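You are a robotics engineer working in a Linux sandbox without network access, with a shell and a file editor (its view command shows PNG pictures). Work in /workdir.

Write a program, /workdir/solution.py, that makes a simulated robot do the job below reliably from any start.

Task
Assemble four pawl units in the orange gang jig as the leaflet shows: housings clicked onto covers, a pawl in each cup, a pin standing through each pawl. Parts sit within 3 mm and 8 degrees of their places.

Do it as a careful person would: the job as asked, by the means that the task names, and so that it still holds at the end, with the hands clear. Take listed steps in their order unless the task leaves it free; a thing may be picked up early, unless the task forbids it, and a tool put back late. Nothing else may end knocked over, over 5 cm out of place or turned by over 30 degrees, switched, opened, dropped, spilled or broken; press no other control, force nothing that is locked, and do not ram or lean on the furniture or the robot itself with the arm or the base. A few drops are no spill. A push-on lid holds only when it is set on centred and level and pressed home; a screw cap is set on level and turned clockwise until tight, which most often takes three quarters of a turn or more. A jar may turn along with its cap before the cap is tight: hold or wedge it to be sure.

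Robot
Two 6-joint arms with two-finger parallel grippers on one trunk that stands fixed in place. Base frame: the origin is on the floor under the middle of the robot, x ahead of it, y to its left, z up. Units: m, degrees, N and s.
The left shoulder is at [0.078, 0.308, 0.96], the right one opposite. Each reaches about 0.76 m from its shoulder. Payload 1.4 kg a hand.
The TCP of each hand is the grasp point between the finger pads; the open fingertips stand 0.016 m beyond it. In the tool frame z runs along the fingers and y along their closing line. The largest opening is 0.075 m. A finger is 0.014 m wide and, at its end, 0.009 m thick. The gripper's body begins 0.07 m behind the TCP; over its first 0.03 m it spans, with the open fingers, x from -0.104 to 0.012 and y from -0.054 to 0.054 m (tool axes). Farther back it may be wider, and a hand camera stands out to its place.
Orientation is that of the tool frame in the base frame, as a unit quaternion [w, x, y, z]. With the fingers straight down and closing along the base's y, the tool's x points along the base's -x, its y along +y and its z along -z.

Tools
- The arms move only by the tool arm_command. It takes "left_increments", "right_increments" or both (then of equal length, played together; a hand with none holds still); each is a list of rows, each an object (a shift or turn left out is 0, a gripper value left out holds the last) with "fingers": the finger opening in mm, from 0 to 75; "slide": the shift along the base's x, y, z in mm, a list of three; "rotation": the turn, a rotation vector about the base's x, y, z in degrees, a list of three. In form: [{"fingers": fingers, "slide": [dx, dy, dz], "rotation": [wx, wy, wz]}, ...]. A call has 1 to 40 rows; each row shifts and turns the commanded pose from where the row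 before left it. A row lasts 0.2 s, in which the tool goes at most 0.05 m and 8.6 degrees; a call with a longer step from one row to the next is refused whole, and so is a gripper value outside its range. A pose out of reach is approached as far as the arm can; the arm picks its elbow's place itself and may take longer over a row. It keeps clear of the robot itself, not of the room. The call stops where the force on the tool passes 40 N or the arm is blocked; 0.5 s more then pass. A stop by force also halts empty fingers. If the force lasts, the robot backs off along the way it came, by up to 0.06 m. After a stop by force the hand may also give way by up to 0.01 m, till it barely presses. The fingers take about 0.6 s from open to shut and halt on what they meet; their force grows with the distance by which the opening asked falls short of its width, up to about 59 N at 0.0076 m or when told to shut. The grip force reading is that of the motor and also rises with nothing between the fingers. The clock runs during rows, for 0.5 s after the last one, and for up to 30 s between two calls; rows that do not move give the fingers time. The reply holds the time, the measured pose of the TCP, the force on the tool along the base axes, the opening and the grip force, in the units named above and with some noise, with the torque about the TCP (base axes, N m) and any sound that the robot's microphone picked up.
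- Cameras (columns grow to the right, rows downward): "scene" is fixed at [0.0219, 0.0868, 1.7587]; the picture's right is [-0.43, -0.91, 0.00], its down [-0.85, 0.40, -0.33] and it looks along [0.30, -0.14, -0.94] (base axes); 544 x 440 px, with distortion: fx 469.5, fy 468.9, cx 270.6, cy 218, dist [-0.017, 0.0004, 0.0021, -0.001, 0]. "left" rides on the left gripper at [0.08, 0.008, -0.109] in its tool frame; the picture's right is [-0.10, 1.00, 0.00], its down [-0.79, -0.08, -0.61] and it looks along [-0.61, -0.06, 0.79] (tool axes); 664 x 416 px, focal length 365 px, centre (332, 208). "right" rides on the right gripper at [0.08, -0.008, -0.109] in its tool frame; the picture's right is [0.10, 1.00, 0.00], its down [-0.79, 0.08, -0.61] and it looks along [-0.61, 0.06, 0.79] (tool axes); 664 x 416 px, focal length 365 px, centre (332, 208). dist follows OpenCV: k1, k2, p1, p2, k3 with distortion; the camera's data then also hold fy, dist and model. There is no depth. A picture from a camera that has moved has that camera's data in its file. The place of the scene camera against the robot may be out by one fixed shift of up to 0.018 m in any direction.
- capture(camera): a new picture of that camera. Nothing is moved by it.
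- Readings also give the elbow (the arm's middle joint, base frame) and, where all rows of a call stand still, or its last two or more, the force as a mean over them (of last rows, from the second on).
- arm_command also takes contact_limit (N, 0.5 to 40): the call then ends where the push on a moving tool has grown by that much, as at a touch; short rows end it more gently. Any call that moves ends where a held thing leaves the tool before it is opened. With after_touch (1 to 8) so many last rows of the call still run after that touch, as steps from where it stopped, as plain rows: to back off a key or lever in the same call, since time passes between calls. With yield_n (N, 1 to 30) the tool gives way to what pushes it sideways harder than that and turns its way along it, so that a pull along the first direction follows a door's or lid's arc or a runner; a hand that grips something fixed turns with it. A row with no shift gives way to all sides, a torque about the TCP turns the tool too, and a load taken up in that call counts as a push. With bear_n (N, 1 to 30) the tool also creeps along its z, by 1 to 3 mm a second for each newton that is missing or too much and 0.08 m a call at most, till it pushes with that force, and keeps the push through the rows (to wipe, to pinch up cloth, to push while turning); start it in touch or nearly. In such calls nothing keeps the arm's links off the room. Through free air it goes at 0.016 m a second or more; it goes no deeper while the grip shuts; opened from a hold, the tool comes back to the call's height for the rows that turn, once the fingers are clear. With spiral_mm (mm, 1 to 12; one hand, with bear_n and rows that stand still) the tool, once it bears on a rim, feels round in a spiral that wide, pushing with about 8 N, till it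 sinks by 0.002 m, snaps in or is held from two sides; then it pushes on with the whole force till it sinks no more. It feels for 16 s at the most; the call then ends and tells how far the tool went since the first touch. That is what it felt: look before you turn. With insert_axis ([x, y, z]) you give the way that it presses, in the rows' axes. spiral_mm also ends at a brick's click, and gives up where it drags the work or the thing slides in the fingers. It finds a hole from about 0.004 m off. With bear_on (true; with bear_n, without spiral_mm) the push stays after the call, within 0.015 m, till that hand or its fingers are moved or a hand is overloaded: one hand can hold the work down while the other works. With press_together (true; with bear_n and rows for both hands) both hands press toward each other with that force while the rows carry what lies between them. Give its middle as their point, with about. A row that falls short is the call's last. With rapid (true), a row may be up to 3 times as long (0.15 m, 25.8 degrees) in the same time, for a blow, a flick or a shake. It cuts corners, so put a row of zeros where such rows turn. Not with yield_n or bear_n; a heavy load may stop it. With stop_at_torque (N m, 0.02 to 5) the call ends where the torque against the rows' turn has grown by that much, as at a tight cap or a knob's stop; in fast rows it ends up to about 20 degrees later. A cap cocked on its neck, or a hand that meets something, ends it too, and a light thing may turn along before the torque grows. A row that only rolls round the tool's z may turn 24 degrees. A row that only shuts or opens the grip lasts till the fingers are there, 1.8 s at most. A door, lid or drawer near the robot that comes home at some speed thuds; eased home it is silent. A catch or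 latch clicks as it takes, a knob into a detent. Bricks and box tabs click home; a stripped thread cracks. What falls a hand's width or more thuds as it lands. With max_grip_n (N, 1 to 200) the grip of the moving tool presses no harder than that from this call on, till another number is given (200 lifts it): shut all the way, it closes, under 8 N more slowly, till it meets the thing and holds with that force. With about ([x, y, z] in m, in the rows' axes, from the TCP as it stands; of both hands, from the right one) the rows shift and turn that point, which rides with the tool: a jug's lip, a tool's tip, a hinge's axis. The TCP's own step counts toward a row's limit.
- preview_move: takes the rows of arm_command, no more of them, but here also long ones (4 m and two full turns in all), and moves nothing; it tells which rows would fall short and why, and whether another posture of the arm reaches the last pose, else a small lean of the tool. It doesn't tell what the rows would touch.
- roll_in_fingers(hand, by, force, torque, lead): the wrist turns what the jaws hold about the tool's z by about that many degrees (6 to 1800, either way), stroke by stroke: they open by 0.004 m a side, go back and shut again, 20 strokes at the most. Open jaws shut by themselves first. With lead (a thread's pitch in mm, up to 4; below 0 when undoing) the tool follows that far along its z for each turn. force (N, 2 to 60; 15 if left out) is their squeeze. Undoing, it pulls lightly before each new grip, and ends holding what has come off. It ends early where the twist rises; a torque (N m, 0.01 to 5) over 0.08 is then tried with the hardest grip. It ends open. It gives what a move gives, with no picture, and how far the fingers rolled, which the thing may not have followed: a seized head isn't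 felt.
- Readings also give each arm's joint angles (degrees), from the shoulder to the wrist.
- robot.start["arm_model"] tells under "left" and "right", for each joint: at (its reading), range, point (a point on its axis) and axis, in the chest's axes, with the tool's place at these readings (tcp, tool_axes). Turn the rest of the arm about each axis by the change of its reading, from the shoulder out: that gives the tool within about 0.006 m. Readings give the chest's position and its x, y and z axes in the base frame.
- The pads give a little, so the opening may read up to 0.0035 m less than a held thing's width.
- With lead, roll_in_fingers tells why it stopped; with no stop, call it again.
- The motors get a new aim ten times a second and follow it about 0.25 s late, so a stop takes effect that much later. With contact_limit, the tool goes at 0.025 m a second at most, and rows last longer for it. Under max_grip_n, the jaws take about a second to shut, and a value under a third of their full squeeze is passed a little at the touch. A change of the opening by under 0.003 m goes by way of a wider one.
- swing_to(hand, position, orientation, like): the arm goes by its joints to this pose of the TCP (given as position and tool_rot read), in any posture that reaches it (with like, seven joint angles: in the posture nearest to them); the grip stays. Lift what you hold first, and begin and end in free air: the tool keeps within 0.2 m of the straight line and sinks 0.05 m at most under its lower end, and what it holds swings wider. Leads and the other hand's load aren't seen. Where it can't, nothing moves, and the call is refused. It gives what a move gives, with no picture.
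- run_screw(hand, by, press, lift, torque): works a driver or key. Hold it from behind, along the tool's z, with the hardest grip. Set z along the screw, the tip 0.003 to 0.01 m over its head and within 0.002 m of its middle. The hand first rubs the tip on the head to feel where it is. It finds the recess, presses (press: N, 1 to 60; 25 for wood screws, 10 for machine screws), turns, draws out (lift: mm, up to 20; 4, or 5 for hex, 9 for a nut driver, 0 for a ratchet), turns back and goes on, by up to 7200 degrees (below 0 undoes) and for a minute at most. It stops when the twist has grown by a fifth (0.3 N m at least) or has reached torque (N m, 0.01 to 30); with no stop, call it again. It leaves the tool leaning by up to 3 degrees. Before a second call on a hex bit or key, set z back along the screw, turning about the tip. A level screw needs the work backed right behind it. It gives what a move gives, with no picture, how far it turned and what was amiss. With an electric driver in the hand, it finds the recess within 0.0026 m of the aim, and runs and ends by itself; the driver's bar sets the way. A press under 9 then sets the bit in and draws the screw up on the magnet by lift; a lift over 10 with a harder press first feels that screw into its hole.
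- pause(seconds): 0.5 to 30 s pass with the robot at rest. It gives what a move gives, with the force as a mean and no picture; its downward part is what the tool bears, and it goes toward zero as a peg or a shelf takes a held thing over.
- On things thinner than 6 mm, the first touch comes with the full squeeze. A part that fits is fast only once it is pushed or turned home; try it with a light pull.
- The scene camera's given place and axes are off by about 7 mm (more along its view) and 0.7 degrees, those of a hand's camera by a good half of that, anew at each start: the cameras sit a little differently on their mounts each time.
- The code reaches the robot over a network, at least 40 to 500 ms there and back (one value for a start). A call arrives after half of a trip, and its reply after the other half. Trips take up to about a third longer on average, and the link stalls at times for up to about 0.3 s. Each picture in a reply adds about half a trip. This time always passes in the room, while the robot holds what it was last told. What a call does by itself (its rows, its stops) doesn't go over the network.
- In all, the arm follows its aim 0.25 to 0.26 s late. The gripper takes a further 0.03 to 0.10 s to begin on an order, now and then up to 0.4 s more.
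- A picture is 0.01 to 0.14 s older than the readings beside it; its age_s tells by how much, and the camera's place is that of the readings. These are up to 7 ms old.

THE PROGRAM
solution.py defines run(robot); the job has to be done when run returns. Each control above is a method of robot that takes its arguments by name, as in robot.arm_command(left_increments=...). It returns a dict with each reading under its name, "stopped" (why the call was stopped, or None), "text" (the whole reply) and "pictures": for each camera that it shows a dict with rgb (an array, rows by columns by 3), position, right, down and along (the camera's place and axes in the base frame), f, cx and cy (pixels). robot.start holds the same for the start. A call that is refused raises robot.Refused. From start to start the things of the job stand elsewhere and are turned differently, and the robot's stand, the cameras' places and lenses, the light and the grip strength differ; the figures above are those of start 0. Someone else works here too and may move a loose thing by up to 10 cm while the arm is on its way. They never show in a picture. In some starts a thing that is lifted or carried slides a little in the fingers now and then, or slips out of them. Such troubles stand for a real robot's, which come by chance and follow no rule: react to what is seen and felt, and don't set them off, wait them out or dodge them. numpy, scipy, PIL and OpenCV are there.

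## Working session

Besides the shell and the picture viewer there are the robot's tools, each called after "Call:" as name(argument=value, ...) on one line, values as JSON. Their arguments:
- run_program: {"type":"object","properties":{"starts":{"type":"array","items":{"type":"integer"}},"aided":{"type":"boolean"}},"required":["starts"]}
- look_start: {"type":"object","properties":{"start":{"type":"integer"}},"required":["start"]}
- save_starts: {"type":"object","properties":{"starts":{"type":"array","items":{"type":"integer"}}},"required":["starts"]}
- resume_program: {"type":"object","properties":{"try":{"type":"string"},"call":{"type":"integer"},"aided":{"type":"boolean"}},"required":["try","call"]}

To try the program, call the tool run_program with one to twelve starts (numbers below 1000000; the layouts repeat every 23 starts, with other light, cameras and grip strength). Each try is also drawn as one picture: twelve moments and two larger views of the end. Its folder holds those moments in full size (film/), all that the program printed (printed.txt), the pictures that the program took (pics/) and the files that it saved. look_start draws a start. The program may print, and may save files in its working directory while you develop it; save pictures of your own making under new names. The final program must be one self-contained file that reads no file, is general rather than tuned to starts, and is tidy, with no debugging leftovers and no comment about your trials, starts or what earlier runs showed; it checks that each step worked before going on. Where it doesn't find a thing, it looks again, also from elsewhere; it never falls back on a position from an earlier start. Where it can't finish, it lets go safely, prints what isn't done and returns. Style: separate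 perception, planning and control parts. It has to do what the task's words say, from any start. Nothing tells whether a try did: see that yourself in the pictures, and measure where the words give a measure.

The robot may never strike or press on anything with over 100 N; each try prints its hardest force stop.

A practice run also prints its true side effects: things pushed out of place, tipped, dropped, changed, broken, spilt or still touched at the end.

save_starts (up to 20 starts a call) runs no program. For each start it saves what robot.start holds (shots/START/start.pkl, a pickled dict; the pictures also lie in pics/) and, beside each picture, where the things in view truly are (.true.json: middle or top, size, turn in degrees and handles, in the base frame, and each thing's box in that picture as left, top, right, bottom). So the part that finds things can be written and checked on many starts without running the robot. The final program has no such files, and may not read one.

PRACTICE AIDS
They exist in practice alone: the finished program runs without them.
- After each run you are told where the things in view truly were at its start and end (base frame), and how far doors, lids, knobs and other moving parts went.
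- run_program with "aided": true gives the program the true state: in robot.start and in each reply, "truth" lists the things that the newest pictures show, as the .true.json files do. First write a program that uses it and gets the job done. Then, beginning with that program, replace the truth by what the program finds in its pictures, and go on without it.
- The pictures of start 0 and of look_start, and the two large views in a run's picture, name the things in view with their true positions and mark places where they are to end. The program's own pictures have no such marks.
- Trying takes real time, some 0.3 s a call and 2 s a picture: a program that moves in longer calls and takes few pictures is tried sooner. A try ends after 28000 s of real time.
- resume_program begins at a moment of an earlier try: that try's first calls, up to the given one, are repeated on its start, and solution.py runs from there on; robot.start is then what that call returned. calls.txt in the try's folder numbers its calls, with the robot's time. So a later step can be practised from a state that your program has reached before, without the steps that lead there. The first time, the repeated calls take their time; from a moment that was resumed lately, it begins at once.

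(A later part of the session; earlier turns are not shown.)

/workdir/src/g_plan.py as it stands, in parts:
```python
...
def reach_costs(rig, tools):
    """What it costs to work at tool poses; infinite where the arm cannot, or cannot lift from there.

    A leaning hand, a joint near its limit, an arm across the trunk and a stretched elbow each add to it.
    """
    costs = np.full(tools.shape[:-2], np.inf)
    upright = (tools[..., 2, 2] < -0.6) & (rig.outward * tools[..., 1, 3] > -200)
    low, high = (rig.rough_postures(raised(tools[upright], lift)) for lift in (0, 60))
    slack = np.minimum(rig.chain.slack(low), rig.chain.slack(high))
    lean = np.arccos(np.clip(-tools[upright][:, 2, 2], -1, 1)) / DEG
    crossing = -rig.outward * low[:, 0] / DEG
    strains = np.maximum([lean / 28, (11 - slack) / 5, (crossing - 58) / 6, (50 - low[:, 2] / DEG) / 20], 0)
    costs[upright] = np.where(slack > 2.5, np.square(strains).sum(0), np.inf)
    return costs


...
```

```bash
cd /workdir && cat src/a_head.py src/b_shape.py src/c_models.py
```

```text
"""Assemble four pawl units in the orange gang jig.

The file has five parts: geometry, models, perception, planning and control.
Lengths are in millimetres. Poses are 4x4 matrices in the world frame, which is the robot's base
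frame lifted to the table top. A twist is (shift, rotation vector) in the axes of its pose.
"""
import collections
import copy
import functools
import itertools

import cv2
import numpy as np
from scipy import ndimage
from scipy.sparse.csgraph import dijkstra
from scipy.spatial import ConvexHull
from scipy.spatial.transform import Rotation

DEG = np.pi / 180
AHEAD, LEFT, UP = np.eye(3)
SIDES = ("left", "right")


# ============================================================================
# Geometry
# ============================================================================

def skew(v):
    return np.array([[0, -v[2], v[1]], [v[2], 0, -v[0]], [-v[1], v[0], 0]], float)


def unit(vectors):
    vectors = np.asarray(vectors, float)
    return vectors / np.maximum(np.linalg.norm(vectors, axis=-1, keepdims=True), 1e-12)


def turn(axis, angles):
    """Rotation matrices about a unit axis, for one angle in radians or for many."""
    k, angles = skew(axis), np.asarray(angles, float)[..., None, None]
    return np.eye(3) + np.sin(angles) * k + (1 - np.cos(angles)) * (k @ k)


def rot(vector):
    return turn(unit(vector), np.linalg.norm(vector))


def rotvec(frame):
    return Rotation.from_matrix(frame[..., :3, :3]).as_rotvec()


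def orthogonal(matrix):
    u, _, vt = np.linalg.svd(matrix)
    return u @ vt


def angle_about(axis, u, v):
    """The turn about a unit axis that takes direction u to direction v."""
    return np.arctan2(np.cross(u, v) @ axis, np.sum(u * v, -1) - (u @ axis) * (v @ axis))


def pose(position=(0, 0, 0), rotation=np.eye(3)):
    result = np.zeros(np.broadcast_shapes(np.shape(position)[:-1], np.shape(rotation)[:-2]) + (4, 4))
    result[..., :3, :3], result[..., :3, 3], result[..., 3, 3] = rotation, position, 1
    return result


def flat_pose(x, y, z, yaw=0.0):
    return pose((x, y, z), turn(UP, yaw * DEG))


def raised(frame, height):
    return pose(np.multiply.outer(height, UP)) @ frame


def inv(frame):
    back = np.swapaxes(frame[..., :3, :3], -1, -2)
    return pose(-(back @ frame[..., :3, 3:])[..., 0], back)


def apply(frame, points):
    """Carries points through one pose, or through each of many."""
    moved = np.asarray(points, float) @ np.swapaxes(frame[..., :3, :3], -1, -2)
    return moved + (frame[:3, 3] if frame.ndim == 2 else frame[..., None, :3, 3])


def from_twist(twist):
    return pose(twist[:3], rot(twist[3:]))


def to_twist(frame):
    return np.r_[frame[:3, 3], rotvec(frame)]


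def adjoint(frame):
    """Carries a twist from the axes of `frame` into its parent's axes."""
    r = frame[:3, :3]
    return np.block([[r, skew(frame[:3, 3]) @ r], [np.zeros((3, 3)), r]])


def apart(first, second):
    """Distance in millimetres and angle in degrees between two poses."""
    twist = to_twist(inv(first) @ second)
    return np.linalg.norm(twist[:3]), np.linalg.norm(twist[3:]) / DEG


def yaw_of(frame):
    return np.arctan2(frame[1, 0] - frame[0, 1], frame[0, 0] + frame[1, 1]) / DEG


def tilt_of(frame):
    return np.arccos(np.clip(frame[..., 2, 2], -1, 1)) / DEG


def spread(shift, angle):
    """Covariance of a twist from standard deviations in millimetres and degrees."""
    return np.diag(np.r_[np.broadcast_to(shift, 3), np.broadcast_to(angle, 3) * DEG] ** 2)


def grid(*axes):
    """All combinations of the given values, one to a row."""
    return np.array(list(itertools.product(*axes)), float)


# ============================================================================
# Models
# ============================================================================

def arc(x, y, radius, first, last, count):
    angles = np.linspace(first, last, count) * DEG
    return np.c_[x + radius * np.cos(angles), y + radius * np.sin(angles)]


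def circle(x, y, radius, sides=24):
    return arc(x, y, radius, 0, 360, sides + 1)[:-1]


def box(x0, x1, y0, y1):
    return np.array([[x0, y0], [x1, y0], [x1, y1], [x0, y1]], float)


class Solid:
    """A counter-clockwise outline lofted from z0 to z1; a bore removes material instead.

    `rim` names the picture cue that marks its top edge, `side` the cue of its silhouette;
    `marked` limits both to so many of the outline's first sides.
    """

    def __init__(self, outline, z0, z1, top=None, rim=None, side=None, bore=False, marked=None):
        top = outline if top is None else top
        self.low = np.c_[outline, np.full(len(outline), z0)]
        self.high = np.c_[top, np.broadcast_to(z1, len(top))]
        self.rim, self.side, self.bore, self.marked = rim, side, bore, marked

    def edges(self):
        """Yields (from, to, normal of one face, normal of the other, cue, is a rim)."""
        low, high = self.low, self.high
        low_next, high_next = np.roll(low, -1, 0), np.roll(high, -1, 0)
        faces = unit(np.cross(low_next + high_next - low - high, high + high_next - low - low_next))
        if self.bore:
            faces = -faces
        for i, face in enumerate(faces[:self.marked]):
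            if self.rim or self.side:
                yield high[i], high_next[i], face, UP, self.rim or self.side, bool(self.rim)
            if self.side:
                yield low[i], low_next[i], face, -UP, self.side, False
                yield low[i], high[i], face, faces[i - 1], self.side, False

    def skin(self, spacing):
        """Points on the solid's side faces."""
        points = []
        for share in np.linspace(0, 1, int(np.ptp(np.r_[self.low, self.high][:, 2]) / spacing) + 2):
            ring = self.low + share * (self.high - self.low)
            for start, end in zip(ring, np.roll(ring, -1, 0)):
                count = int(np.linalg.norm(end - start) / spacing) + 1
                points.append(np.linspace(start, end, count, endpoint=False))
        return np.vstack(points)


def thinned(points, spacing):
    return points[np.unique(np.round(points / spacing), axis=0, return_index=True)[1]]


class Shape:
    """A rigid model: a distance field for sight lines and clearance, and edges to find it by.

    Its silhouette doesn't show in front of a shape of the same `shade`.
    """

    def __init__(self, solids, voxel, spacing, shade=None):
        self.solids, self.voxel, self.spacing, self.shade = solids, voxel, spacing, shade
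        self.corners = np.vstack([ring for s in solids if not s.bore for ring in (s.low, s.high)])
        self.low = self.corners.min(0) - 2 * voxel
        self.high = self.corners.max(0) + 2 * voxel
        self.middle = (self.low + self.high) / 2
        self.radius = np.linalg.norm(self.corners - self.middle, axis=1).max()
        self.skin = thinned(np.vstack([s.skin(2 * spacing) for s in solids if not s.bore]), 2 * spacing)
        self.field = ndimage.distance_transform_edt(self._voxels() == 0, voxel).astype(np.float32)
        self._sample_edges()

    def _voxels(self):
        voxels = np.zeros(np.ceil((self.high - self.low) / self.voxel).astype(int)[::-1] + 1, np.uint8)
        for solid in self.solids:
            z0, z1 = solid.low[0, 2], solid.high[:, 2].min()
            for k, layer in enumerate(voxels):
                share = (self.low[2] + k * self.voxel - z0) / (z1 - z0)
                if -1e-6 <= share <= 1 + solid.bore * self.voxel / (z1 - z0):
                    outline = (solid.low + share * (solid.high - solid.low) - self.low)[:, :2]
                    cells = np.round(outline / self.voxel * 16).astype(np.int32)
                    cv2.fillPoly(layer, [cells], int(not solid.bore), shift=4)
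        return voxels

    def _sample_edges(self):
        rows, cues = [], []
        for solid in self.solids:
            for start, end, first, second, cue, rim in solid.edges():
                length = np.linalg.norm(end - start)
                count = max(1, round(length / self.spacing))
                for share in (np.arange(count) + 0.5) / count:
                    rows.append(np.r_[start + share * (end - start), unit(end - start),
                                      first, second, rim, length / count])
                    cues.append(cue)
        table = np.array(rows).reshape(-1, 14)
        beside = table[:, :3] + 1.6 * self.voxel * (table[:, 6:9] * (1, 1, 0) - 0.5 * UP)
        open_air = (table[:, 12] == 0) | (self.distance(beside) > 0)
        table, self.cues = table[open_air], np.array(cues)[open_air]
        self.points, self.tangents, self.first, self.second = np.split(table[:, :12], 4, axis=1)
        self.rim, self.length = table[:, 12] > 0, table[:, 13]

    def distance(self, points):
        """Distance of points from the shape, to about half a voxel; zero inside it."""
        cells = (points - self.low) / self.voxel
        near = np.clip(cells, 0, np.array(self.field.shape[::-1]) - 1)
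        x, y, z = np.moveaxis((near + 0.5).astype(int), -1, 0)
        return np.hypot(self.field[z, y, x], np.linalg.norm(cells - near, axis=-1) * self.voxel)

    def bounds(self):
        return self.low, self.high

    def lumps(self):
        """The corners of each solid."""
        return [np.r_[solid.low, solid.high] for solid in self.solids if not solid.bore]

    def meets(self, eye, directions, far):
        """The distances at which rays from `eye` meet the shape; `far` where they don't before that."""
        with np.errstate(divide="ignore", invalid="ignore"):
            a, b = ((corner - eye) / directions for corner in self.bounds())
        reach = np.maximum(np.minimum(a, b).max(1), 0)
        leave = np.minimum(np.maximum(a, b).min(1), far)
        rays, distances = np.nonzero(leave > reach)[0], far.copy()
        while len(rays):
            steps = np.minimum(reach[rays] + np.arange(6)[:, None] * self.voxel, leave[rays])
            free = self.distance(eye + steps[..., None] * directions[rays])
            distances[rays] = np.where(free == 0, steps, far[rays]).min(0)
            reach[rays] = steps[-1] + np.maximum(free[-1] - self.voxel, self.voxel)
            rays = rays[(free > 0).all(0) & (reach[rays] < leave[rays])]
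        return distances


class Jaws(Shape):
    """The hand in its tool frame. It is modelled at one opening and stretched to any other."""

    GAP = 6.0
    stretch = 0.0

    def opened(self, width):
        jaws = copy.copy(self)
        jaws.stretch = (width - self.GAP) / 2
        jaws.points, jaws.skin = jaws.stretched(self.points), jaws.stretched(self.skin)
        jaws.radius = self.radius + jaws.stretch
        return jaws

    def stretched(self, points):
        return points + np.sign(points) * LEFT * self.stretch

    def lumps(self):
        return [self.stretched(corners) for corners in super().lumps()]

    def distance(self, points):
        side = points[..., 1:2]
        return super().distance(points - np.sign(side) * np.minimum(np.abs(side), self.stretch) * LEFT)

    def bounds(self):
        return self.low - self.stretch * LEFT, self.high + self.stretch * LEFT


# The jig and the parts share their axes when assembled: x runs to the far, wavy edge, and the
# origin of a cover or housing lies on its post's axis, level with its lowest point.
PARTS = ("cover", "housing", "pawl", "pin")
PLATE = 15.9
STATIONS = ((52, -50), (52, 50), (-52, -50), (-52, 50))
SLOTS = (-66, -22, 22, 66)
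RACK_FLOOR = 8
BOLT = (14, 82)
CUP = (-25.45, 16.97)
BODY_RADIUS = 29.03
LUGS = ((39.9, 32.0), (34.7, 32.0), (30.5, -32.0), (11.87, -32.0), (-23.4, -21.88))
WAVE = np.c_[[33.3, 35.8, 37.5, 38.9, 39.9, 40.6, 40.6, 40.3, 40.3, 40.9, 41.7, 43.1, 44.3, 44.0],
             [-29, -25.5, -21.4, -16.3, -10.2, -3.1, 4.1, 10.2, 16.3, 19.4, 21.9, 24.4, 27, 29]]
PAWL_FLANK = np.array([(8.9, 1.5), (7.5, 2.4), (4.2, 4.2), (1.6, 5.7), (-1.8, 5.9), (-4.3, 7.55),
                       (-5.73, 7.5), (-5.0, 3.4), (-5.7, 1.75)])
PAWL_CORNERS = ((9.57, 0, 0), (-5.73, 7.5, 0), (-5.73, -7.5, 0))
PAWL_PLATE, PAWL_HEIGHT = 3.16, 9.52
PIN_LENGTH = 25.0
# The bench top (near right corner, far left corner) from the pin rack that is bolted to it.
BENCH = ((-300, -350), (410, 750))
# Where each part rests: covers and housings above the table, pawls and pins above the housing's origin.
SEATS = {"cover": PLATE + 1.5, "housing": PLATE + 20.8, "pawl": 9.3, "pin": 3.8}

# A way to hold a part: the tool's pose in the part's axes as the fingers begin to close and once they
# have squared it up, the width between the pads, and a point of the part that they centre.
Grasp = collections.namedtuple("Grasp", "pose settled width pinch cost")

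# Sections of a finger as it shows in pictures: z, back, front, and the inner and outer face beyond half the opening.
FINGER = ((-60, -80, 6.45, 5.1, 25), (-52.9, -72.1, 6.45, 5.1, 25),
          (-10.2, -27.9, 5.9, 0.54, 7.54), (16, -6.3, 6, 0, 2.7))


def finger_solids(sections, opening):
    for sign in (1, -1):
        rings = [box(back, front, *sorted(sign * (opening / 2 + np.array(faces))))
                 for _, back, front, *faces in sections]
        for k in range(len(rings) - 1):
            yield Solid(rings[k], sections[k][0], sections[k + 1][0], rings[k + 1],
                        side="finger" if k else None)


def hand_shape():
    palm = Solid(box(-104, 12, -29, 29), -75, -57)
    return Jaws([*finger_solids(FINGER, Jaws.GAP), palm], 0.8, 1.5, "dark")


def jig_shape():
    solids = [Solid(box(-101.85, 101.85, -99.9, 99.9), 0, PLATE - 0.7, rim="orange")]
    upright = functools.partial(Solid, z0=PLATE - 0.7, side="on orange")
    solids += [upright(circle(x, y, 3.8, 16), z1=PLATE + 0.8) for x, y in grid((-94, 94), (-92, 92))]
    for x, y in STATIONS:
        solids += [
            upright(circle(x, y, 12.8), z1=PLATE + 14),
            upright(box(x + 13.3, x + 20.75, y - 11.7, y + 11.7), z1=PLATE + 13.4),
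            upright(circle(x - 27.67, y + 18.44, 3.08, 12), z1=PLATE + 19.7, rim="white"),
            Solid(circle(x, y, 8.58), PLATE + 14, PLATE + 29.6, side="any"),
            Solid(circle(x, y, 8.58), PLATE + 29.6, PLATE + 34.8, circle(x, y, 5.3), rim="white")]
        for guide in ((x + 21.17, y + 32.2), (x + 21.17, y - 32.2)):
            solids += [
                upright(circle(*guide, 2.41, 12), z1=PLATE + 22.4),
                Solid(circle(*guide, 2.41, 12), PLATE + 22.4, PLATE + 27.9, circle(*guide, 0.5, 12),
                      side="any")]
    return Shape(solids, 0.9, 1.5)


def bolted_strip():
    bolts = [Solid(circle(BOLT[0], y, 4, 16), 7.2, 8.6, side="dark") for y in (-BOLT[1], BOLT[1])]
    return [Solid(box(-19.87, 19.87, -87.93, 87.93), 0, 7.2, rim="blue"), *bolts]


def strip_shape():
    solids = bolted_strip() + [Solid(box(-19.3, 19.3, -87.3, 87.3), 7, 8)]
    for y in SLOTS:
        solids += [Solid(circle(0, y, 4.5, 16), 8, 16, side="any"), Solid(circle(0, y, 1.2, 8), 16, 20)]
    return Shape(solids, 0.5, 1.5)


def rack_shape():
    solids = bolted_strip() + [Solid(box(-8, 8, -80, 80), 7.2, 16.8, rim="any")]
    solids += [Solid(circle(0, y, 2.25, 12), RACK_FLOOR, 16.8, rim="blue", bore=True) for y in SLOTS]
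    return Shape(solids, 0.5, 1.5)


def leaflet_shape():
    """The stand, with the origin in the middle of its front foot."""
    foot = Solid(np.roll(box(0, 30, -210, 210), 2, 0), 0, 1, rim="white", marked=3)
    return Shape([Solid(box(8, 193, -202, 202), 0, 267, box(92, 101, -202, 202)), foot], 4, 8)


def lug_solids(places, z0, z1, around=(0, 0), side=None):
    for x, y in places:
        outward = unit((0, y) if x > 0 else np.subtract((x, y), around))
        heading = np.arctan2(outward[1], outward[0]) / DEG
        end = arc(x, y, 2.3, heading - 90, heading + 90, 7)
        yield Solid(np.vstack([end[0] - 3.2 * outward, end, end[-1] - 3.2 * outward]), z0, z1, rim="white", side=side)
        yield Solid(circle(x, y, 0.86, 6), z0, z1, rim="white", bore=True)


def shell_solids(z0, z1, lip_z0, lip_heights):
    """The plate that cover and housing share, and its wavy edge."""
    heights = np.interp(WAVE[:, 1], np.linspace(-29, 29, 5), lip_heights)
    yield Solid(np.vstack([arc(0, 0, BODY_RADIUS - 1, 90, 270, 25), WAVE * (1, 0.965) - (1.5, 0)]), z0, z1)
    yield Solid(np.vstack([WAVE, WAVE[::-1] - (2, 0)]), lip_z0, np.r_[heights, heights[::-1]],
                rim="white", marked=len(WAVE) - 1)


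def wall_outline(left_end, right_end):
    outer, inner = (np.vstack([[(left_end, r)], arc(0, 0, r, 90, 270, 25), [(right_end, -r)]])
                    for r in (BODY_RADIUS, BODY_RADIUS - 1.5))
    return np.vstack([outer, inner[::-1]])


def cover_shape():
    return Shape([*shell_solids(11.5, 13.7, 13.5, (15.6, 16.7, 17.0, 16.6, 17.8)),
                  Solid(wall_outline(44, 33), 11.5, 18.4, rim="white", marked=26),
                  *lug_solids((*LUGS, (-20.07, 25.07)), 15.3, 18.3),
                  Solid(circle(0, 0, 9.65), 11, 13.7, rim="white", bore=True)], 0.5, 1.2, "pale")


def housing_shape():
    return Shape([*shell_solids(0, 7.5, 0, (8.9, 8.2, 8.0, 8.25, 7.4)),
                  Solid(wall_outline(25, 25), 0, 7.95, rim="white", marked=26),
                  *lug_solids(LUGS, 0, 2.95),
                  *lug_solids(((-21.84, 30.37), (-37.4, 23.88), (-36.75, 9.05)), 7.4, 14.35, CUP, "neutral"),
                  Solid(circle(0, 0, 11.22), 7, 34.35, rim="white"),
                  Solid(circle(*CUP, 12.25), 6.5, 15.3, rim="white", side="neutral"),
                  Solid(circle(0, 0, 9.77), 0, 34.35, rim="white", bore=True),
                  Solid(circle(*CUP, 10.81), 9.3, 15.3, rim="white", bore=True),
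                  Solid(circle(*CUP, 1.5, 12), 0, 9.3, rim="white", bore=True)], 0.5, 1.2, "pale")


def pawl_shape():
    """The pawl stands on its flat side, with the broad lobe along x."""
    outline = np.vstack([[(9.57, 0)], PAWL_FLANK, [(-5.93, 0)], PAWL_FLANK[::-1] * (1, -1)])
    return Shape([Solid(outline, 0, PAWL_PLATE, side="grey"),
                  Solid(circle(0, 0, 3.8, 20), PAWL_PLATE, PAWL_HEIGHT, side="grey")], 0.25, 0.7, "dark")


def pin_shape():
    shank = circle(0, 0, 1.48, 12)
    return Shape([Solid(circle(0, 0, 0.6, 12), 0, 2.5, shank, side="pale"),
                  Solid(shank, 2.5, PIN_LENGTH - 2, side="pale"),
                  Solid(circle(0, 0, 2.46, 16), PIN_LENGTH - 2, PIN_LENGTH, side="pale")], 0.25, 0.8, "pale")


SHAPES = {"hand": hand_shape, "jig": jig_shape, "strip": strip_shape, "rack": rack_shape,
          "leaflet": leaflet_shape, "cover": cover_shape, "housing": housing_shape,
          "pawl": pawl_shape, "pin": pin_shape}


@functools.cache
def shape_of(kind):
    return SHAPES[kind]()


class Chain:
    """The nominal kinematics of one arm: a slewing joint, three pitch joints, yaw and roll."""

    def __init__(self, start, side):
        model = start["arm_model"][side]
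        used = np.linalg.norm(model["axis"], axis=1) > 0.5
        chest = pose(1000 * np.array(start["chest position"]), orthogonal(np.transpose(start["chest axes"])))
        self.home = np.array(model["at"])[used] * DEG
        self.limits = np.array(model["range"])[used].T * DEG
        self.points = apply(chest, 1000 * np.array(model["point"])[used])
        self.axes = unit(np.array(model["axis"])[used] @ chest[:3, :3].T)
        self.tool = chest @ pose(1000 * np.array(model["tcp"]), orthogonal(np.transpose(model["tool_axes"])))
        self.wrist = self.points[4] + self.axes[4] * ((self.points[5] - self.points[4]) @ self.axes[4])

    def motions(self, joints):
        """How each link has moved from its home pose, for one posture or for many."""
        motion, result = np.eye(4), []
        for axis, point, angle in zip(self.axes, self.points, np.moveaxis(joints - self.home, -1, 0)):
            rotation = turn(axis, angle)
            motion = motion @ pose(point - rotation @ point, rotation)
            result.append(motion)
        return result

    def forward(self, joints):
        return self.motions(joints)[-1] @ self.tool

    def screws(self, joints):
        """A point on each joint's axis, and the axis."""
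        motions = self.motions(joints)
        return (np.array([apply(m, point) for m, point in zip(motions, self.points)]),
                np.array([m[:3, :3] @ axis for m, axis in zip(motions, self.axes)]))

    def jacobian(self, joints, point=(0, 0, 0)):
        """How a point of the tool shifts and how the tool turns with each joint, in the base's axes."""
        points, axes = self.screws(joints)
        return np.c_[np.cross(axes, apply(self.forward(joints), point) - points), axes].T

    def fitted(self, tool, angles):
        """The posture that best agrees with rounded readings of the tool's pose and of the joints."""
        guess, weights = self.forward(angles), np.repeat([DEG, 1], 3)
        misses = np.r_[(tool - guess)[:3, 3], rotvec(tool @ inv(guess))]
        rows = self.jacobian(angles) * weights[:, None]
        return angles + np.linalg.solve(rows.T @ rows + np.eye(6), rows.T @ (misses * weights))

    def inverse(self, tool):
        """The posture for one tool pose or for many; not a number where it is out of reach."""
        slew, pitch, _, _, yaw, roll = self.axes
        base, shoulder, elbow, hand = self.points[:4]
        motion = tool @ inv(self.tool)
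        q1 = angle_about(slew, self.wrist - base, motion[..., :3, :3] @ self.wrist + motion[..., :3, 3] - base)
        back = turn(slew, -q1)
        motion = pose(base - back @ base, back) @ motion
        rotation = motion[..., :3, :3]
        pointing = rotation @ roll
        q5 = (np.arcsin(np.clip(pointing @ pitch, -1, 1)) - np.arcsin(roll @ pitch)) \
            * np.sign(np.cross(yaw, roll) @ pitch)
        total = angle_about(pitch, turn(yaw, q5) @ roll, pointing)
        rest = turn(yaw, -q5) @ turn(pitch, -total) @ rotation
        q6 = angle_about(roll, yaw, rest @ yaw)
        reach = rotation @ self.wrist + motion[..., :3, 3] - turn(pitch, total) @ (self.wrist - hand) - shoulder
        upper, fore = elbow - shoulder, hand - elbow
        cosine = (np.sum(reach ** 2, -1) - upper @ upper - fore @ fore) \
            / (2 * np.linalg.norm(upper) * np.linalg.norm(fore))
        q3 = np.arccos(np.where(np.abs(cosine) <= 1, cosine, np.nan)) - angle_about(pitch, upper, fore)
        q2 = angle_about(pitch, upper + turn(pitch, q3) @ fore, reach)
        joints = self.home + np.stack([q1, q2, q3, total - q2 - q3, q5, q6], -1)
        return (joints + np.pi) % (2 * np.pi) - np.pi

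    def posture(self, tool):
        """The posture for one tool pose, with the model's rounding errors worked out."""
        return self.inverse(tool @ inv(self.forward(self.inverse(tool))) @ tool)

    def slack(self, joints):
        """Degrees from the nearest joint limit or the stretched elbow; negative if unreachable."""
        gaps = np.minimum(joints - self.limits[0], self.limits[1] - joints) / DEG
        gaps[..., 2] = (gaps[..., 2] - 8) / 2
        return np.nan_to_num(gaps.min(-1), nan=-90)

    def loads(self, joints):
        """The torque that the links' weight puts on each joint, roughly, in newton metres."""
        points, axes = self.screws(joints)
        masses = ((1, (points[1] + points[2]) / 2, 1.2), (2, (points[2] + points[3]) / 2, 1.0),
                  (3, points[4], 0.45), (4, points[5], 0.4),
                  (5, apply(self.forward(joints), (-40, 0, -90)), 0.7))
        return sum((np.arange(6) <= link) * (np.cross(centre - points, -0.00981 * mass * UP) * axes).sum(1)
                   for link, centre, mass in masses)
```

```bash
cd /workdir && sed -i 's/    crossing = -rig.outward \* low\[:, 0\] \/ DEG/    crossing = low[:, 0] \/ DEG/' src/g_plan.py && cat src/g_plan.py; ps aux | grep dry; ls -la tmp/dry; cat dry_all.sh
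```

```text
# ============================================================================
# Planning
# ============================================================================

FINGERTIP = 17.3
# The room that a finger takes up, as boxes (low corner, high corner) with y counted from its inner face.
FINGER_BOXES = (((-7, 0, 5.3), (7, 9, FINGERTIP)), ((-32.5, 0, -12.7), (8, 10.2, 5.3)), ((-74, 0, -60), (8, 26, -12.7)))
# The hand behind its fingers as rounded boxes (low corner, high corner, radius): palm, wrist, camera.
BULK = (((-104, -54, -100), (12, 54, -60), 3), ((-75, -25, -235), (-15, 25, -100), 30),
        ((20, -10, -122), (87, 10, -118), 26))
ROBOT_STAND = (178, 145)
DOWNWARD = np.diag([-1.0, 1, -1])
YAWS = turn(UP, np.arange(0, 360, 30) * DEG)
# Leans at which a part may be let go, and their costs. Up to 60 degrees a pawl falls onto its flat side.
LEANS = {0: 0, 12: 0.4, 24: 1.5, 34: 3, 44: 5, 52: 5, 59: 7, 100: 12, 115: 12, 180: 20}

Move = collections.namedtuple("Move", "side grasp goal direct")
Shove = collections.namedtuple("Shove", "side start end edge")


def hand_rotations(yaws, tilts):
    """Tool axes with level pads; a positive tilt points the fingers away from the camera."""
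    return turn(UP, np.multiply(yaws, DEG)) @ turn(LEFT, np.multiply(tilts, -DEG)) @ DOWNWARD


def box_distance(coordinates, low, high):
    return np.sqrt(sum(np.square(c - c.clip(a, b)) for c, a, b in zip(coordinates, low, high)))


def hand_distance(points, width, bulk=BULK):
    """Distance of points in the tool's axes from the fingers and the bulk behind them."""
    x, y, z = np.ascontiguousarray(np.moveaxis(points, -1, 0), np.float32)
    folded = x, np.abs(y) - np.float32(width / 2), z
    return functools.reduce(np.minimum, [box_distance(folded, low, high) for low, high in FINGER_BOXES]
                            + [box_distance((x, y, z), low, high) - radius for low, high, radius in bulk])


def hand_corners(width):
    """The hand's outermost points, each with a radius."""
    finger = np.vstack([grid(*zip(low, high), [0]) for low, high in FINGER_BOXES]) + (0, width / 2, 0, 0)
    table = np.vstack([finger, finger * (1, -1, 1, 1), *(grid(*zip(low, high), [r]) for low, high, r in BULK)])
    return table[:, :3], table[:, 3]


class Obstacles:
    """The bench, the wall on its right, the robot's own stand and the bodies that stand on the bench."""

    def __init__(self, scene, ignore=()):
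        self.bodies = [body for body in scene.standing() if body not in ignore]
        self.margins = [10 * (body.kind == "leaflet") for body in self.bodies]
        self.unseen_leaflet, self.wall = not scene.one("leaflet"), scene.bench()[0, 1] + 25

    def distances(self, points):
        """Distance of points from each body and, last, from the stand."""
        return [*(body.shape.distance(apply(inv(body.pose), points)) - margin
                  for body, margin in zip(self.bodies, self.margins)),
                np.linalg.norm(np.maximum(points[..., ::2] - ROBOT_STAND, 0), axis=-1)]

    def distance(self, points):
        return np.min(self.distances(points), axis=0)

    def clearance(self, tools, width, load=None):
        """How far the hand stays from everything at each pose, with the points of a load if given."""
        corners, radii = hand_corners(width)
        if load is not None:
            corners, radii = np.r_[corners, load], np.r_[radii, np.zeros(len(load))]
        corners = apply(tools, corners)
        to_bodies = self.distances(corners)
        distances = np.min([*to_bodies, corners[..., 2], corners[..., 1] - self.wall], axis=0)
        if self.unseen_leaflet:
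            distances = np.minimum(distances, np.maximum(550 - corners[..., 0], corners[..., 2] - 290))
        nearest = (distances - radii).min(1)
        for body, margin, to_body in zip(self.bodies, self.margins, to_bodies):
            close = (to_body - radii).min(1) < np.minimum(nearest, 15) + 30
            if close.any():
                points = apply(inv(tools[close]) @ body.pose, body.shape.skin)
                nearest[close] = np.minimum(nearest[close], hand_distance(points, width).min(1) - margin)
        return nearest


def grasp_family(kind, width, line, yaws, tilts, depths, shifts, purchase):
    """Grasps that pinch a part along a line of contact.

    For each way of holding the hand and each depth of the fingertips beyond the line's middle, it
    keeps the sideways shift that covers the most of the line without touching the rest of the part.
    """
    line, skin = np.linspace(*line, 15), shape_of(kind).skin
    for yaw, tilt, depth in grid(yaws, tilts, depths):
        rotation = hand_rotations(yaw, tilt)
        poses = pose(line[7], rotation) @ pose(grid(shifts, [0], [depth - FINGERTIP]))
        points = apply(inv(poses), skin[np.linalg.norm(skin - line[7], axis=1) < width / 2 + 40])
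        free = np.min([hand_distance(points, width + more, ()).min(1) for more in (1.2, 6, 12)], axis=0) > 0.5
        x, _, z = np.moveaxis(apply(inv(poses), line), -1, 0)
        inset = np.min([FINGERTIP - z, FINGER_BOXES[0][1][0] - np.abs(x)], axis=0)
        covered = free * ramp(inset, 0, 2).mean(1) * np.linalg.norm(line[-1] - line[0])
        best = np.argmax(covered - 0.01 * np.abs(shifts))
        if covered[best] > 0.35 * purchase:
            yield Grasp(poses[best], poses[best], width, line[7], 3 * max(0, 1 - covered[best] / purchase))


def corner_grasps(corner):
    """Grasps that pinch a corner of the pawl's plate flatwise, just clear of the hub."""
    for swing, shift, flip, roll in grid((-28, -14, 0, 14, 28), (-3.5, 0, 3.5), (1, -1), (0, 12, 24, 34)):
        outward = turn(UP, swing * DEG) @ unit(corner)
        purchase, sideways = corner @ outward - 4.8, np.cross(outward, UP)
        pinch = corner - purchase / 2 * outward + PAWL_PLATE / 2 * UP
        tool = pose((FINGERTIP - purchase / 2) * outward + shift * sideways,
                    np.c_[flip * sideways, flip * UP, -outward])
        yield Grasp(pose(pinch, turn(sideways, -roll * DEG)) @ tool, pose(pinch) @ tool, PAWL_PLATE, pinch,
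                    2 * (4.8 - purchase) + abs(shift) / 4 + (roll / 28) ** 2)


def rim_grasps(corner, shifts):
    """Grasps that take an overturned pawl across its plate, from a corner to the opposite edge."""
    middle, heading = 1.85 * unit(corner), angle_about(UP, LEFT, corner) / DEG
    return grasp_family("pawl", 15.4, (middle, middle + PAWL_PLATE * UP), (heading, heading + 180),
                        np.arange(132, 229, 8), (3, 4.5), shifts, 3)


@functools.cache
def grasps_of(kind):
    """All grasps of a kind of part, as one Grasp of arrays."""
    around, tilts, shifts = np.arange(0, 360, 15), np.arange(-32, 49, 8), np.arange(-8, 8.1, 1)
    if kind == "cover":
        rows = [*grasp_family(kind, 2 * BODY_RADIUS, ((0, 0, 12), (1, 0, 18)), (0, 180), tilts, (4, 6), shifts, 5.5),
                *(grasp._replace(cost=grasp.cost + 3) for grasp in grasp_family(
                    kind, 69.7, ((5.8, 0, 12), (5.8, 0, 17)), (90, 270), tilts, (5,), shifts, 4))]
    elif kind == "housing":
        rows = grasp_family(kind, 22.44, ((0, 0, 21), (0, 0, 34)), around, tilts, (3, 6), shifts, 11)
    elif kind == "pawl":
        rows = list(grasp_family(kind, 7.6, ((0, 0, 3.4), (0, 0, PAWL_HEIGHT)), around, np.arange(-56, 57, 8),
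                                 (-0.3, 0.8, 1.8), shifts, 3.5))
        for corner in np.array(PAWL_CORNERS):
            rows += [*corner_grasps(corner), *rim_grasps(corner, shifts)]
    else:
        head = (0, 0, PIN_LENGTH - 2), (0, 0, PIN_LENGTH)
        rows = [grasp._replace(cost=grasp.cost + (tilt / 20) ** 2) for tilt in range(-8, 33, 8)
                for grasp in grasp_family(kind, 4.92, head, around, [tilt], [4.5], shifts, 2)]
    return Grasp(*map(np.array, zip(*rows)))


def approach_width(width):
    return min(75, width + (8 if width < 10 else 16))


def release_width(width):
    return min(75, width + (3.6 if width < 4 else 6 if width < 10 else 9))


def reach_costs(rig, tools):
    """What it costs to work at tool poses; infinite where the arm cannot, or cannot lift from there.

    A leaning hand, a joint near its limit, an arm across the trunk and a stretched elbow each add to it.
    """
    costs = np.full(tools.shape[:-2], np.inf)
    upright = (tools[..., 2, 2] < -0.6) & (rig.outward * tools[..., 1, 3] > -200)
    low, high = (rig.rough_postures(raised(tools[upright], lift)) for lift in (0, 60))
    slack = np.minimum(rig.chain.slack(low), rig.chain.slack(high))
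    lean = np.arccos(np.clip(-tools[upright][:, 2, 2], -1, 1)) / DEG
    crossing = low[:, 0] / DEG
    strains = np.maximum([lean / 28, (11 - slack) / 5, (crossing - 58) / 6, (50 - low[:, 2] / DEG) / 20], 0)
    costs[upright] = np.where(slack > 2.5, np.square(strains).sum(0), np.inf)
    return costs


def shun_costs(side, tools, shunned):
    """The cost of tool poses that are like earlier ones, given as (side, pose), from which nothing came."""
    costs = np.zeros(len(tools))
    for other, tool in shunned:
        offsets = inv(tool) @ tools
        costs += 2.5 * (other == side) * (np.linalg.norm(offsets[:, :3, 3], axis=1) < 15) \
            * (np.linalg.norm(rotvec(offsets), axis=1) < 12 * DEG)
    return costs


class Router:
    """Finds the cheapest way to bring a part to one of some goals, at once or by way of a set-down."""

    SET_DOWN = 4.0

    def __init__(self, scene, part, start, goals, goal_costs, stages=(), shunned=()):
        threaded = [pin for pin in scene.all("pin") if part.kind == "pawl" and apart(pin.pose, part.pose)[0] < 8]
        self.rigs, self.obstacles = scene.rigs, Obstacles(scene, [part, *threaded])
        self.grasps = grasps_of(part.kind)
        self.count, self.goal_costs = len(self.grasps.pose), np.reshape(goal_costs, (-1, 1))
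        self.places = np.array([start, *goals, *stages])
        self.goals, self.stages = slice(1, 1 + len(goals)), slice(1 + len(goals), None)
        self.costs = np.full((len(self.places), len(SIDES) * self.count), np.inf)
        self.checked = np.zeros((len(self.places), self.count), bool)
        self.own = np.tile(self.grasps.cost, len(SIDES))
        tools = start @ self.grasps.pose
        self.costs[0] = np.hstack([reach_costs(self.rigs[side], tools) + shun_costs(side, tools, shunned)
                                   for side in SIDES])
        self._estimate(self.goals)

    def _estimate(self, rows):
        tools = self.places[rows, None] @ self.grasps.settled
        self.costs[rows] = np.hstack([reach_costs(self.rigs[side], tools) for side in SIDES])

    def _check(self, place, ranking):
        """Adds the cost of tight clearance to the likeliest grasps at a place that are still unchecked."""
        ranking = np.where(self.checked[place], np.inf, ranking.reshape(len(SIDES), -1).min(0))
        batch = np.argsort(ranking)[:12]
        for width in set(self.grasps.width[batch]):
            chosen = batch[np.isfinite(ranking[batch]) & (self.grasps.width[batch] == width)]
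            if len(chosen):
                tools = self.places[place] @ (self.grasps.settled if place else self.grasps.pose)[chosen]
                opened = approach_width(width) if place == 0 else release_width(width)
                room = np.array([self.obstacles.clearance(raised(tools, lift), opening) for lift, opening
                                 in ((0, width), (0, opened), (4, opened), (10, opened), (22, opened))])
                self.costs[place].reshape(len(SIDES), -1)[:, chosen] += \
                    np.where(room > 0.3, 1.2 * np.exp(-np.maximum(room, 0) / 1.5), np.inf).sum(0)
                self.checked[place, chosen] = True

    def _legs(self, staged):
        """The cheapest route by the present estimates: its cost, and its legs as (from, to, option)."""
        picking, placing = self.costs[0] + self.own, self.costs[self.goals] + self.goal_costs
        goal, option = np.unravel_index(np.argmin(picking + placing), placing.shape)
        best = picking[option] + placing[goal, option], [(0, 1 + goal, option)]
        if staged:
            there, onward = picking + self.costs[self.stages], self.costs[self.stages] + self.own + placing.min(0)
            distances = np.linalg.norm(self.places[self.stages, None, :3, 3] - self.places[:2, :3, 3], axis=2)
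            nearer = distances[:, 1] < np.linalg.norm((self.places[0] - self.places[1])[:3, 3]) - 30
            totals = there.min(1) + distances.sum(1) / 400 \
                + np.minimum(onward.min(1), np.where(nearer, 50 + distances[:, 1] / 20, np.inf))
            stage = np.argmin(totals)
            if totals[stage] + self.SET_DOWN < best[0]:
                place, option = self.stages.start + stage, onward[stage].argmin()
                legs = [(0, place, there[stage].argmin()), (place, 1 + placing[:, option].argmin(), option)]
                best = totals[stage] + self.SET_DOWN, legs[:1 + np.isfinite(onward[stage].min())]
        return best

    def _search(self, staged):
        for _ in range(400):
            cost, legs = self._legs(staged)
            unchecked = [(place, start, end) for start, end, option in legs for place in (start, end)
                         if not self.checked[place, option % self.count]]
            if not np.isfinite(cost) or not unchecked:
                return cost, legs
            place, start, end = unchecked[0]
            self._check(place, self.costs[start] + self.costs[end] + self.own)
        return np.inf, []

    def first_move(self):
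        """The route's first move, which is `direct` if it ends on a goal; None if there is no way."""
        cost, legs = self._search(False)
        if cost > self.SET_DOWN + 2 and len(self.places) > self.stages.start:
            self._estimate(self.stages)
            cost, legs = self._search(True)
        if not np.isfinite(cost):
            return None
        _, end, option = legs[0]
        side, grasp = divmod(option, self.count)
        return Move(SIDES[side], Grasp(*(field[grasp] for field in self.grasps)), self.places[end], end < self.goals.stop)


def free_spots(scene, part, count):
    """Bare places on the bench, spread evenly."""
    (near, right), (_, left) = scene.bench()
    spots = grid(np.arange(near + 65, 620, 12), np.arange(right + 150, left - 150, 12), [9])
    room = Obstacles(scene, [part]).distance(spots) - part.shape.radius
    merit, chosen = np.where(room > 6, np.minimum(room, 45), 0), []
    while merit.any() and len(chosen) < count:
        chosen.append(spots[np.argmax(merit - spots[:, 0] / 30 - 1e3 * (merit == 0))] * (1, 1, 0))
        merit[np.linalg.norm(spots[:, :2] - chosen[-1][:2], axis=1) < 55] = 0
    return np.reshape(chosen, (-1, 3))


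def resting_poses(part, spots, rotations):
    """The part turned in each way, with its middle over each spot and its lowest point on the table."""
    frames = pose(rotation=rotations)
    middles = apply(frames, part.shape.middle[None])[:, 0]
    middles[:, 2] = np.minimum(apply(frames, part.shape.corners)[..., 2].min(1), 0)
    return pose(spots[:, None] - middles, rotations).reshape(-1, 4, 4)


def spare_places(scene, part):
    """Where a part can be left upright for a while: a pin in the rack, the others on the bare table."""
    if part.kind != "pin":
        return resting_poses(part, free_spots(scene, part, 14), YAWS)
    feet = apply(scene.one("rack").pose, grid([0], SLOTS, [RACK_FLOOR]))
    feet = feet[Obstacles(scene, [part]).distance(feet + (PIN_LENGTH - 2) * UP) > 4]
    return pose(feet[:, None], YAWS).reshape(-1, 4, 4)


def leaning_places(scene, part, near, tops, most):
    """Poses and their costs in which a part can be let go over the bare table near a point.

    They lean by up to `most` degrees, such that one of the part's own directions `tops` comes toward upright.
    """
    spots = free_spots(scene, part, 14)
    spots = spots[np.argsort(np.linalg.norm(spots - near, axis=1) + spots[:, 0])[:4]]
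    leans, drops = [lean for lean in LEANS if lean <= most], np.array([0, 2.5])
    rotations = YAWS[:, None, None] @ [turn(unit(np.cross(top, UP)), np.multiply(leans, DEG)) for top in tops]
    places = raised(resting_poses(part, spots, rotations.reshape(-1, 3, 3))[:, None], drops).reshape(-1, 4, 4)
    return places, np.resize(np.add.outer([LEANS[lean] for lean in leans], 1.5 * drops), len(places))


def plan_move(scene, part, goals, goal_costs, shunned):
    """The next move toward a goal. A tipped part, other than a pin, is first stood up on the bare table."""
    tilt = tilt_of(part.pose)
    if tilt < 12 or part.kind == "pin":
        return Router(scene, part, part.pose, goals, goal_costs, spare_places(scene, part), shunned).first_move()
    tops = [part.pose[2, :3]] if tilt < 150 else [LEFT, -LEFT]
    places, costs = leaning_places(scene, part, part.middle, tops, tilt + 8 if part.small else 12)
    move = Router(scene, part, part.pose, places, costs, (), shunned).first_move()
    return move and move._replace(direct=False)


def plan_shove(scene, pawl, shunned, swerves=(-18, 0, 18), depth=3.2):
    """A stroke of the shut fingers that meets a pawl `depth` under its top; None if there is no room for one.

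    With no swerve it runs toward the flat side, onto which it tips a lying pawl. The hand leans
    into the stroke, so that the hub can rise behind the fingers' leading edge.
    """
    corners, obstacles = apply(pawl.pose, pawl.shape.corners), Obstacles(scene, [pawl])
    top = corners[corners[:, 2] > corners[:, 2].max() - 1].mean(0)
    heading = np.arctan2(-pawl.pose[1, 2], -pawl.pose[0, 2]) / DEG
    options = []
    for swerve, lean, face in grid(swerves, (16, 22, 28), (90, 180, 270)):
        way, upright = turn(UP, (heading + swerve) * DEG) @ AHEAD, hand_rotations(heading + swerve + face, 0)
        edge = way @ upright * FINGER_BOXES[0][1] + FINGERTIP * UP
        stroke = top - depth * UP + np.outer(np.linspace(-9, 15, 5), way)
        tools = pose(stroke, turn(np.cross(UP, way), lean * DEG) @ upright) @ pose(-edge)
        landing = (top + np.outer((7, 12, 17), way)) * (1, 1, 0) + (corners[:, 2].min() + 6) * UP
        if obstacles.distance(landing).min() > 4:
            for side, rig in scene.rigs.items():
                cost = reach_costs(rig, tools).max() + shun_costs(side, tools[:1], shunned)[0]
                options.append((cost + abs(swerve) / 20 + (28 - lean) / 5, side, tools, edge))
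    for cost, side, tools, edge in sorted(options, key=lambda option: option[0]):
        if np.isfinite(cost) and obstacles.clearance(np.r_[tools, raised(tools[::4], 20)], 0).min() > 1:
            return Shove(side, tools[0], tools[-1], edge)
    return None


def tool_for(rig, place):
    """The tool pose at which the hand has its load at a place, or at each of many."""
    return place @ inv(rig.held.pose) @ rig.hand.pose


def load_pose(rig):
    return rig.camera() @ rig.held.pose


def foot_of(rig):
    """The origin of what the hand holds, in the tool's axes."""
    return (inv(rig.hand.pose) @ rig.held.pose)[:3, 3]


def stroke_after(place):
    """How the open fingers go sideways to lay a pawl flat that they have let go in a steep pose."""
    return -16 * unit(place[:3, 2] * (1, 1, 0)) * (40 < tilt_of(place) < 80)


def plan_release(scene, rig, places, costs):
    """The number of the cheapest place at which the hand can leave its load as it lies; None if there is none."""
    tools, obstacles = tool_for(rig, places), Obstacles(scene)
    costs = costs + reach_costs(rig, tools)
    for index in np.argsort(costs)[:min(150, np.isfinite(costs).sum())]:
        way = pose([np.zeros(3), *(stroke_after(places[index]) + np.outer((0, 8, 22), UP))]) @ tools[index]
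        if obstacles.clearance(way, release_width(rig.grasp.width - 0.8)).min() > 0:
            return index
    return None


def plan_set_down(scene, rig, wanted):
    """Where the hand can leave its load for a while: at the wanted place or else a spare one; None if nowhere."""
    def choices():
        if wanted is not None:
            yield wanted[None], 0
        here, places = rig.tool()[:3, 3], spare_places(scene, rig.held)
        yield places, np.linalg.norm(places[:, :3, 3] - here, axis=1) / 100
        yield leaning_places(scene, rig.held, here, [-tool_for(rig, np.eye(4))[:3, 2]], 180)

    for places, costs in choices():
        index = plan_release(scene, rig, places, costs)
        if index is not None:
            return places[index]
    return None


def drawn_back(rig, tool, retreats, lifts):
    """Poses over a tool pose, each drawn back toward the arm's shoulder; only those that the arm reaches."""
    back = unit((rig.chain.points[0] - tool[:3, 3]) * (1, 1, 0))
    tools = rig.within_limits(pose(np.outer(retreats, back)) @ raised(tool, lifts))
    return tools[rig.chain.slack(rig.rough_postures(tools)) > 1]


def way_points(rig, tool):
    retreats, heights = grid((0, 40, 110), (90, 115, 150, 200)).T
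    return drawn_back(rig, tool, retreats, np.maximum(heights - tool[2, 3], 0))


def plan_transit(scene, rig, goal):
    """Tool poses by way of which the hand gets to a goal, lifting as little as is safe; None if there are none."""
    obstacles, start = Obstacles(scene), rig.tool()
    load = apply(inv(rig.hand.pose) @ rig.held.pose, thinned(rig.held.shape.skin, 8)) if rig.held else None
    ends = obstacles.clearance(np.array([start, goal]), rig.width, load)

    def are_clear(tools):
        distances = np.linalg.norm(tools[:, None, :3, 3] - [start[:3, 3], goal[:3, 3]], axis=2)
        return obstacles.clearance(tools, rig.width, load) >= np.minimum(12, (ends - 1 + 0.15 * distances).min(1))

    @functools.cache
    def is_open(first, second):
        return are_clear(rig.rough_tools(np.linspace(postures[first], postures[second], 13))).all()

    vias = np.array([*way_points(rig, start), *way_points(rig, goal), pose((330, 180 * rig.outward, 240), DOWNWARD)])
    tools = np.array([start, goal, *vias[are_clear(vias)]])
    postures, steps, low = rig.rough_postures(tools), tools[:, None, :3, 3] - tools[:, :3, 3], tools[:, 2, 3] < 82
    lengths = 30 + np.linalg.norm(steps, axis=2) + 50 * np.linalg.norm(postures[:, None] - postures, axis=2)
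    lengths[(low[:, None] | low) & (np.linalg.norm(steps[..., :2], axis=2) > 42)] = np.inf
    while rig.chain.slack(postures[1]) > 1:
        previous, route = dijkstra(lengths, indices=0, return_predecessors=True)[1], [1]
        if previous[1] < 0:
            break
        while route[0]:
            route.insert(0, previous[route[0]])
        blocked = next((leg for leg in zip(route, route[1:]) if not is_open(*leg)), None)
        if blocked is None:
            return tools[route[1:]]
        lengths[blocked] = np.inf
    return None


def parking_pose(scene, rig):
    """A high pose on the arm's own side."""
    return pose((270, np.clip(450 * rig.outward, *(scene.bench()[:, 1] + (125, -100))), 240), DOWNWARD)


def plan_view(scene, rig, target, distance, yaw=0, tilt=0, avoid=()):
    """The cost and the tool pose of a view of a point, as near as may be to a wanted yaw and tilt.

    The point shows just above the fingertips. Directions near those in `avoid` cost more.
    """
    options = grid(np.arange(-150, 151, 15), np.arange(-30, 41, 10), distance * np.array([1, 1.15, 1.35, 1.7]))
    rotations = hand_rotations(options[:, 0], options[:, 1])
    camera = inv(rig.hand.pose)
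    sight = rotations @ camera[:3, :3] @ unit((0, -0.29, 1))
    tools = pose(target - options[:, 2:] * sight - rotations @ camera[:3, 3], rotations)
    slack = rig.chain.slack(rig.rough_postures(tools))
    costs = ((options[:, 0] - yaw) / 40) ** 2 + ((options[:, 1] - tilt) / 20) ** 2 \
        + 6 * (options[:, 2] / distance - 1) + (np.maximum(10 - slack, 0) / 5) ** 2
    for direction in avoid:
        costs += 6 * ramp(sight @ direction, np.cos(28 * DEG), 1)
    costs[slack < 3] = np.inf
    obstacles = Obstacles(scene)
    for batch in np.array_split(np.argsort(costs)[:np.isfinite(costs).sum()], 30):
        if len(batch):
            rays = target - np.linspace(25, 120, 20)[:, None] * sight[batch, None]
            room = np.min([obstacles.clearance(tools[batch], width) for width in (rig.width, 40, 75)], axis=0)
            good = (room > 14) & (obstacles.distance(rays).min(1) > 4)
            if good.any():
                return costs[batch[good][0]], tools[batch[good][0]]
    return np.inf, None
agent     4105  0.0  0.0   4320  2652 ?        S    18:47   0:00 grep dry
total 17680
drwxr-xr-x 5 agent agent     4096 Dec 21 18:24 .
drwxr-xr-x 3 agent agent     4096 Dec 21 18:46 ..
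drwxr-xr-x 2 agent agent     4096 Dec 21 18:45 1_0
drwxr-xr-x 2 agent agent     4096 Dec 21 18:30 2_0
-rw-r--r-- 1 agent agent        0 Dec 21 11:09 log.txt
drwxr-xr-x 2 agent agent     4096 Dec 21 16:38 ov
-rw-r--r-- 1 agent agent 18083573 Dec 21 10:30 state.pkl
#!/bin/bash
# dry_all.sh SEED layouts... : runs from a frozen copy of the sources
export OMP_NUM_THREADS=1 OPENBLAS_NUM_THREADS=1; seed=$1; shift
for l in "$@"; do nice python3 /workdir/dev/dry.py $l $seed >> /workdir/tmp/dry/all.txt 2>&1; done
```

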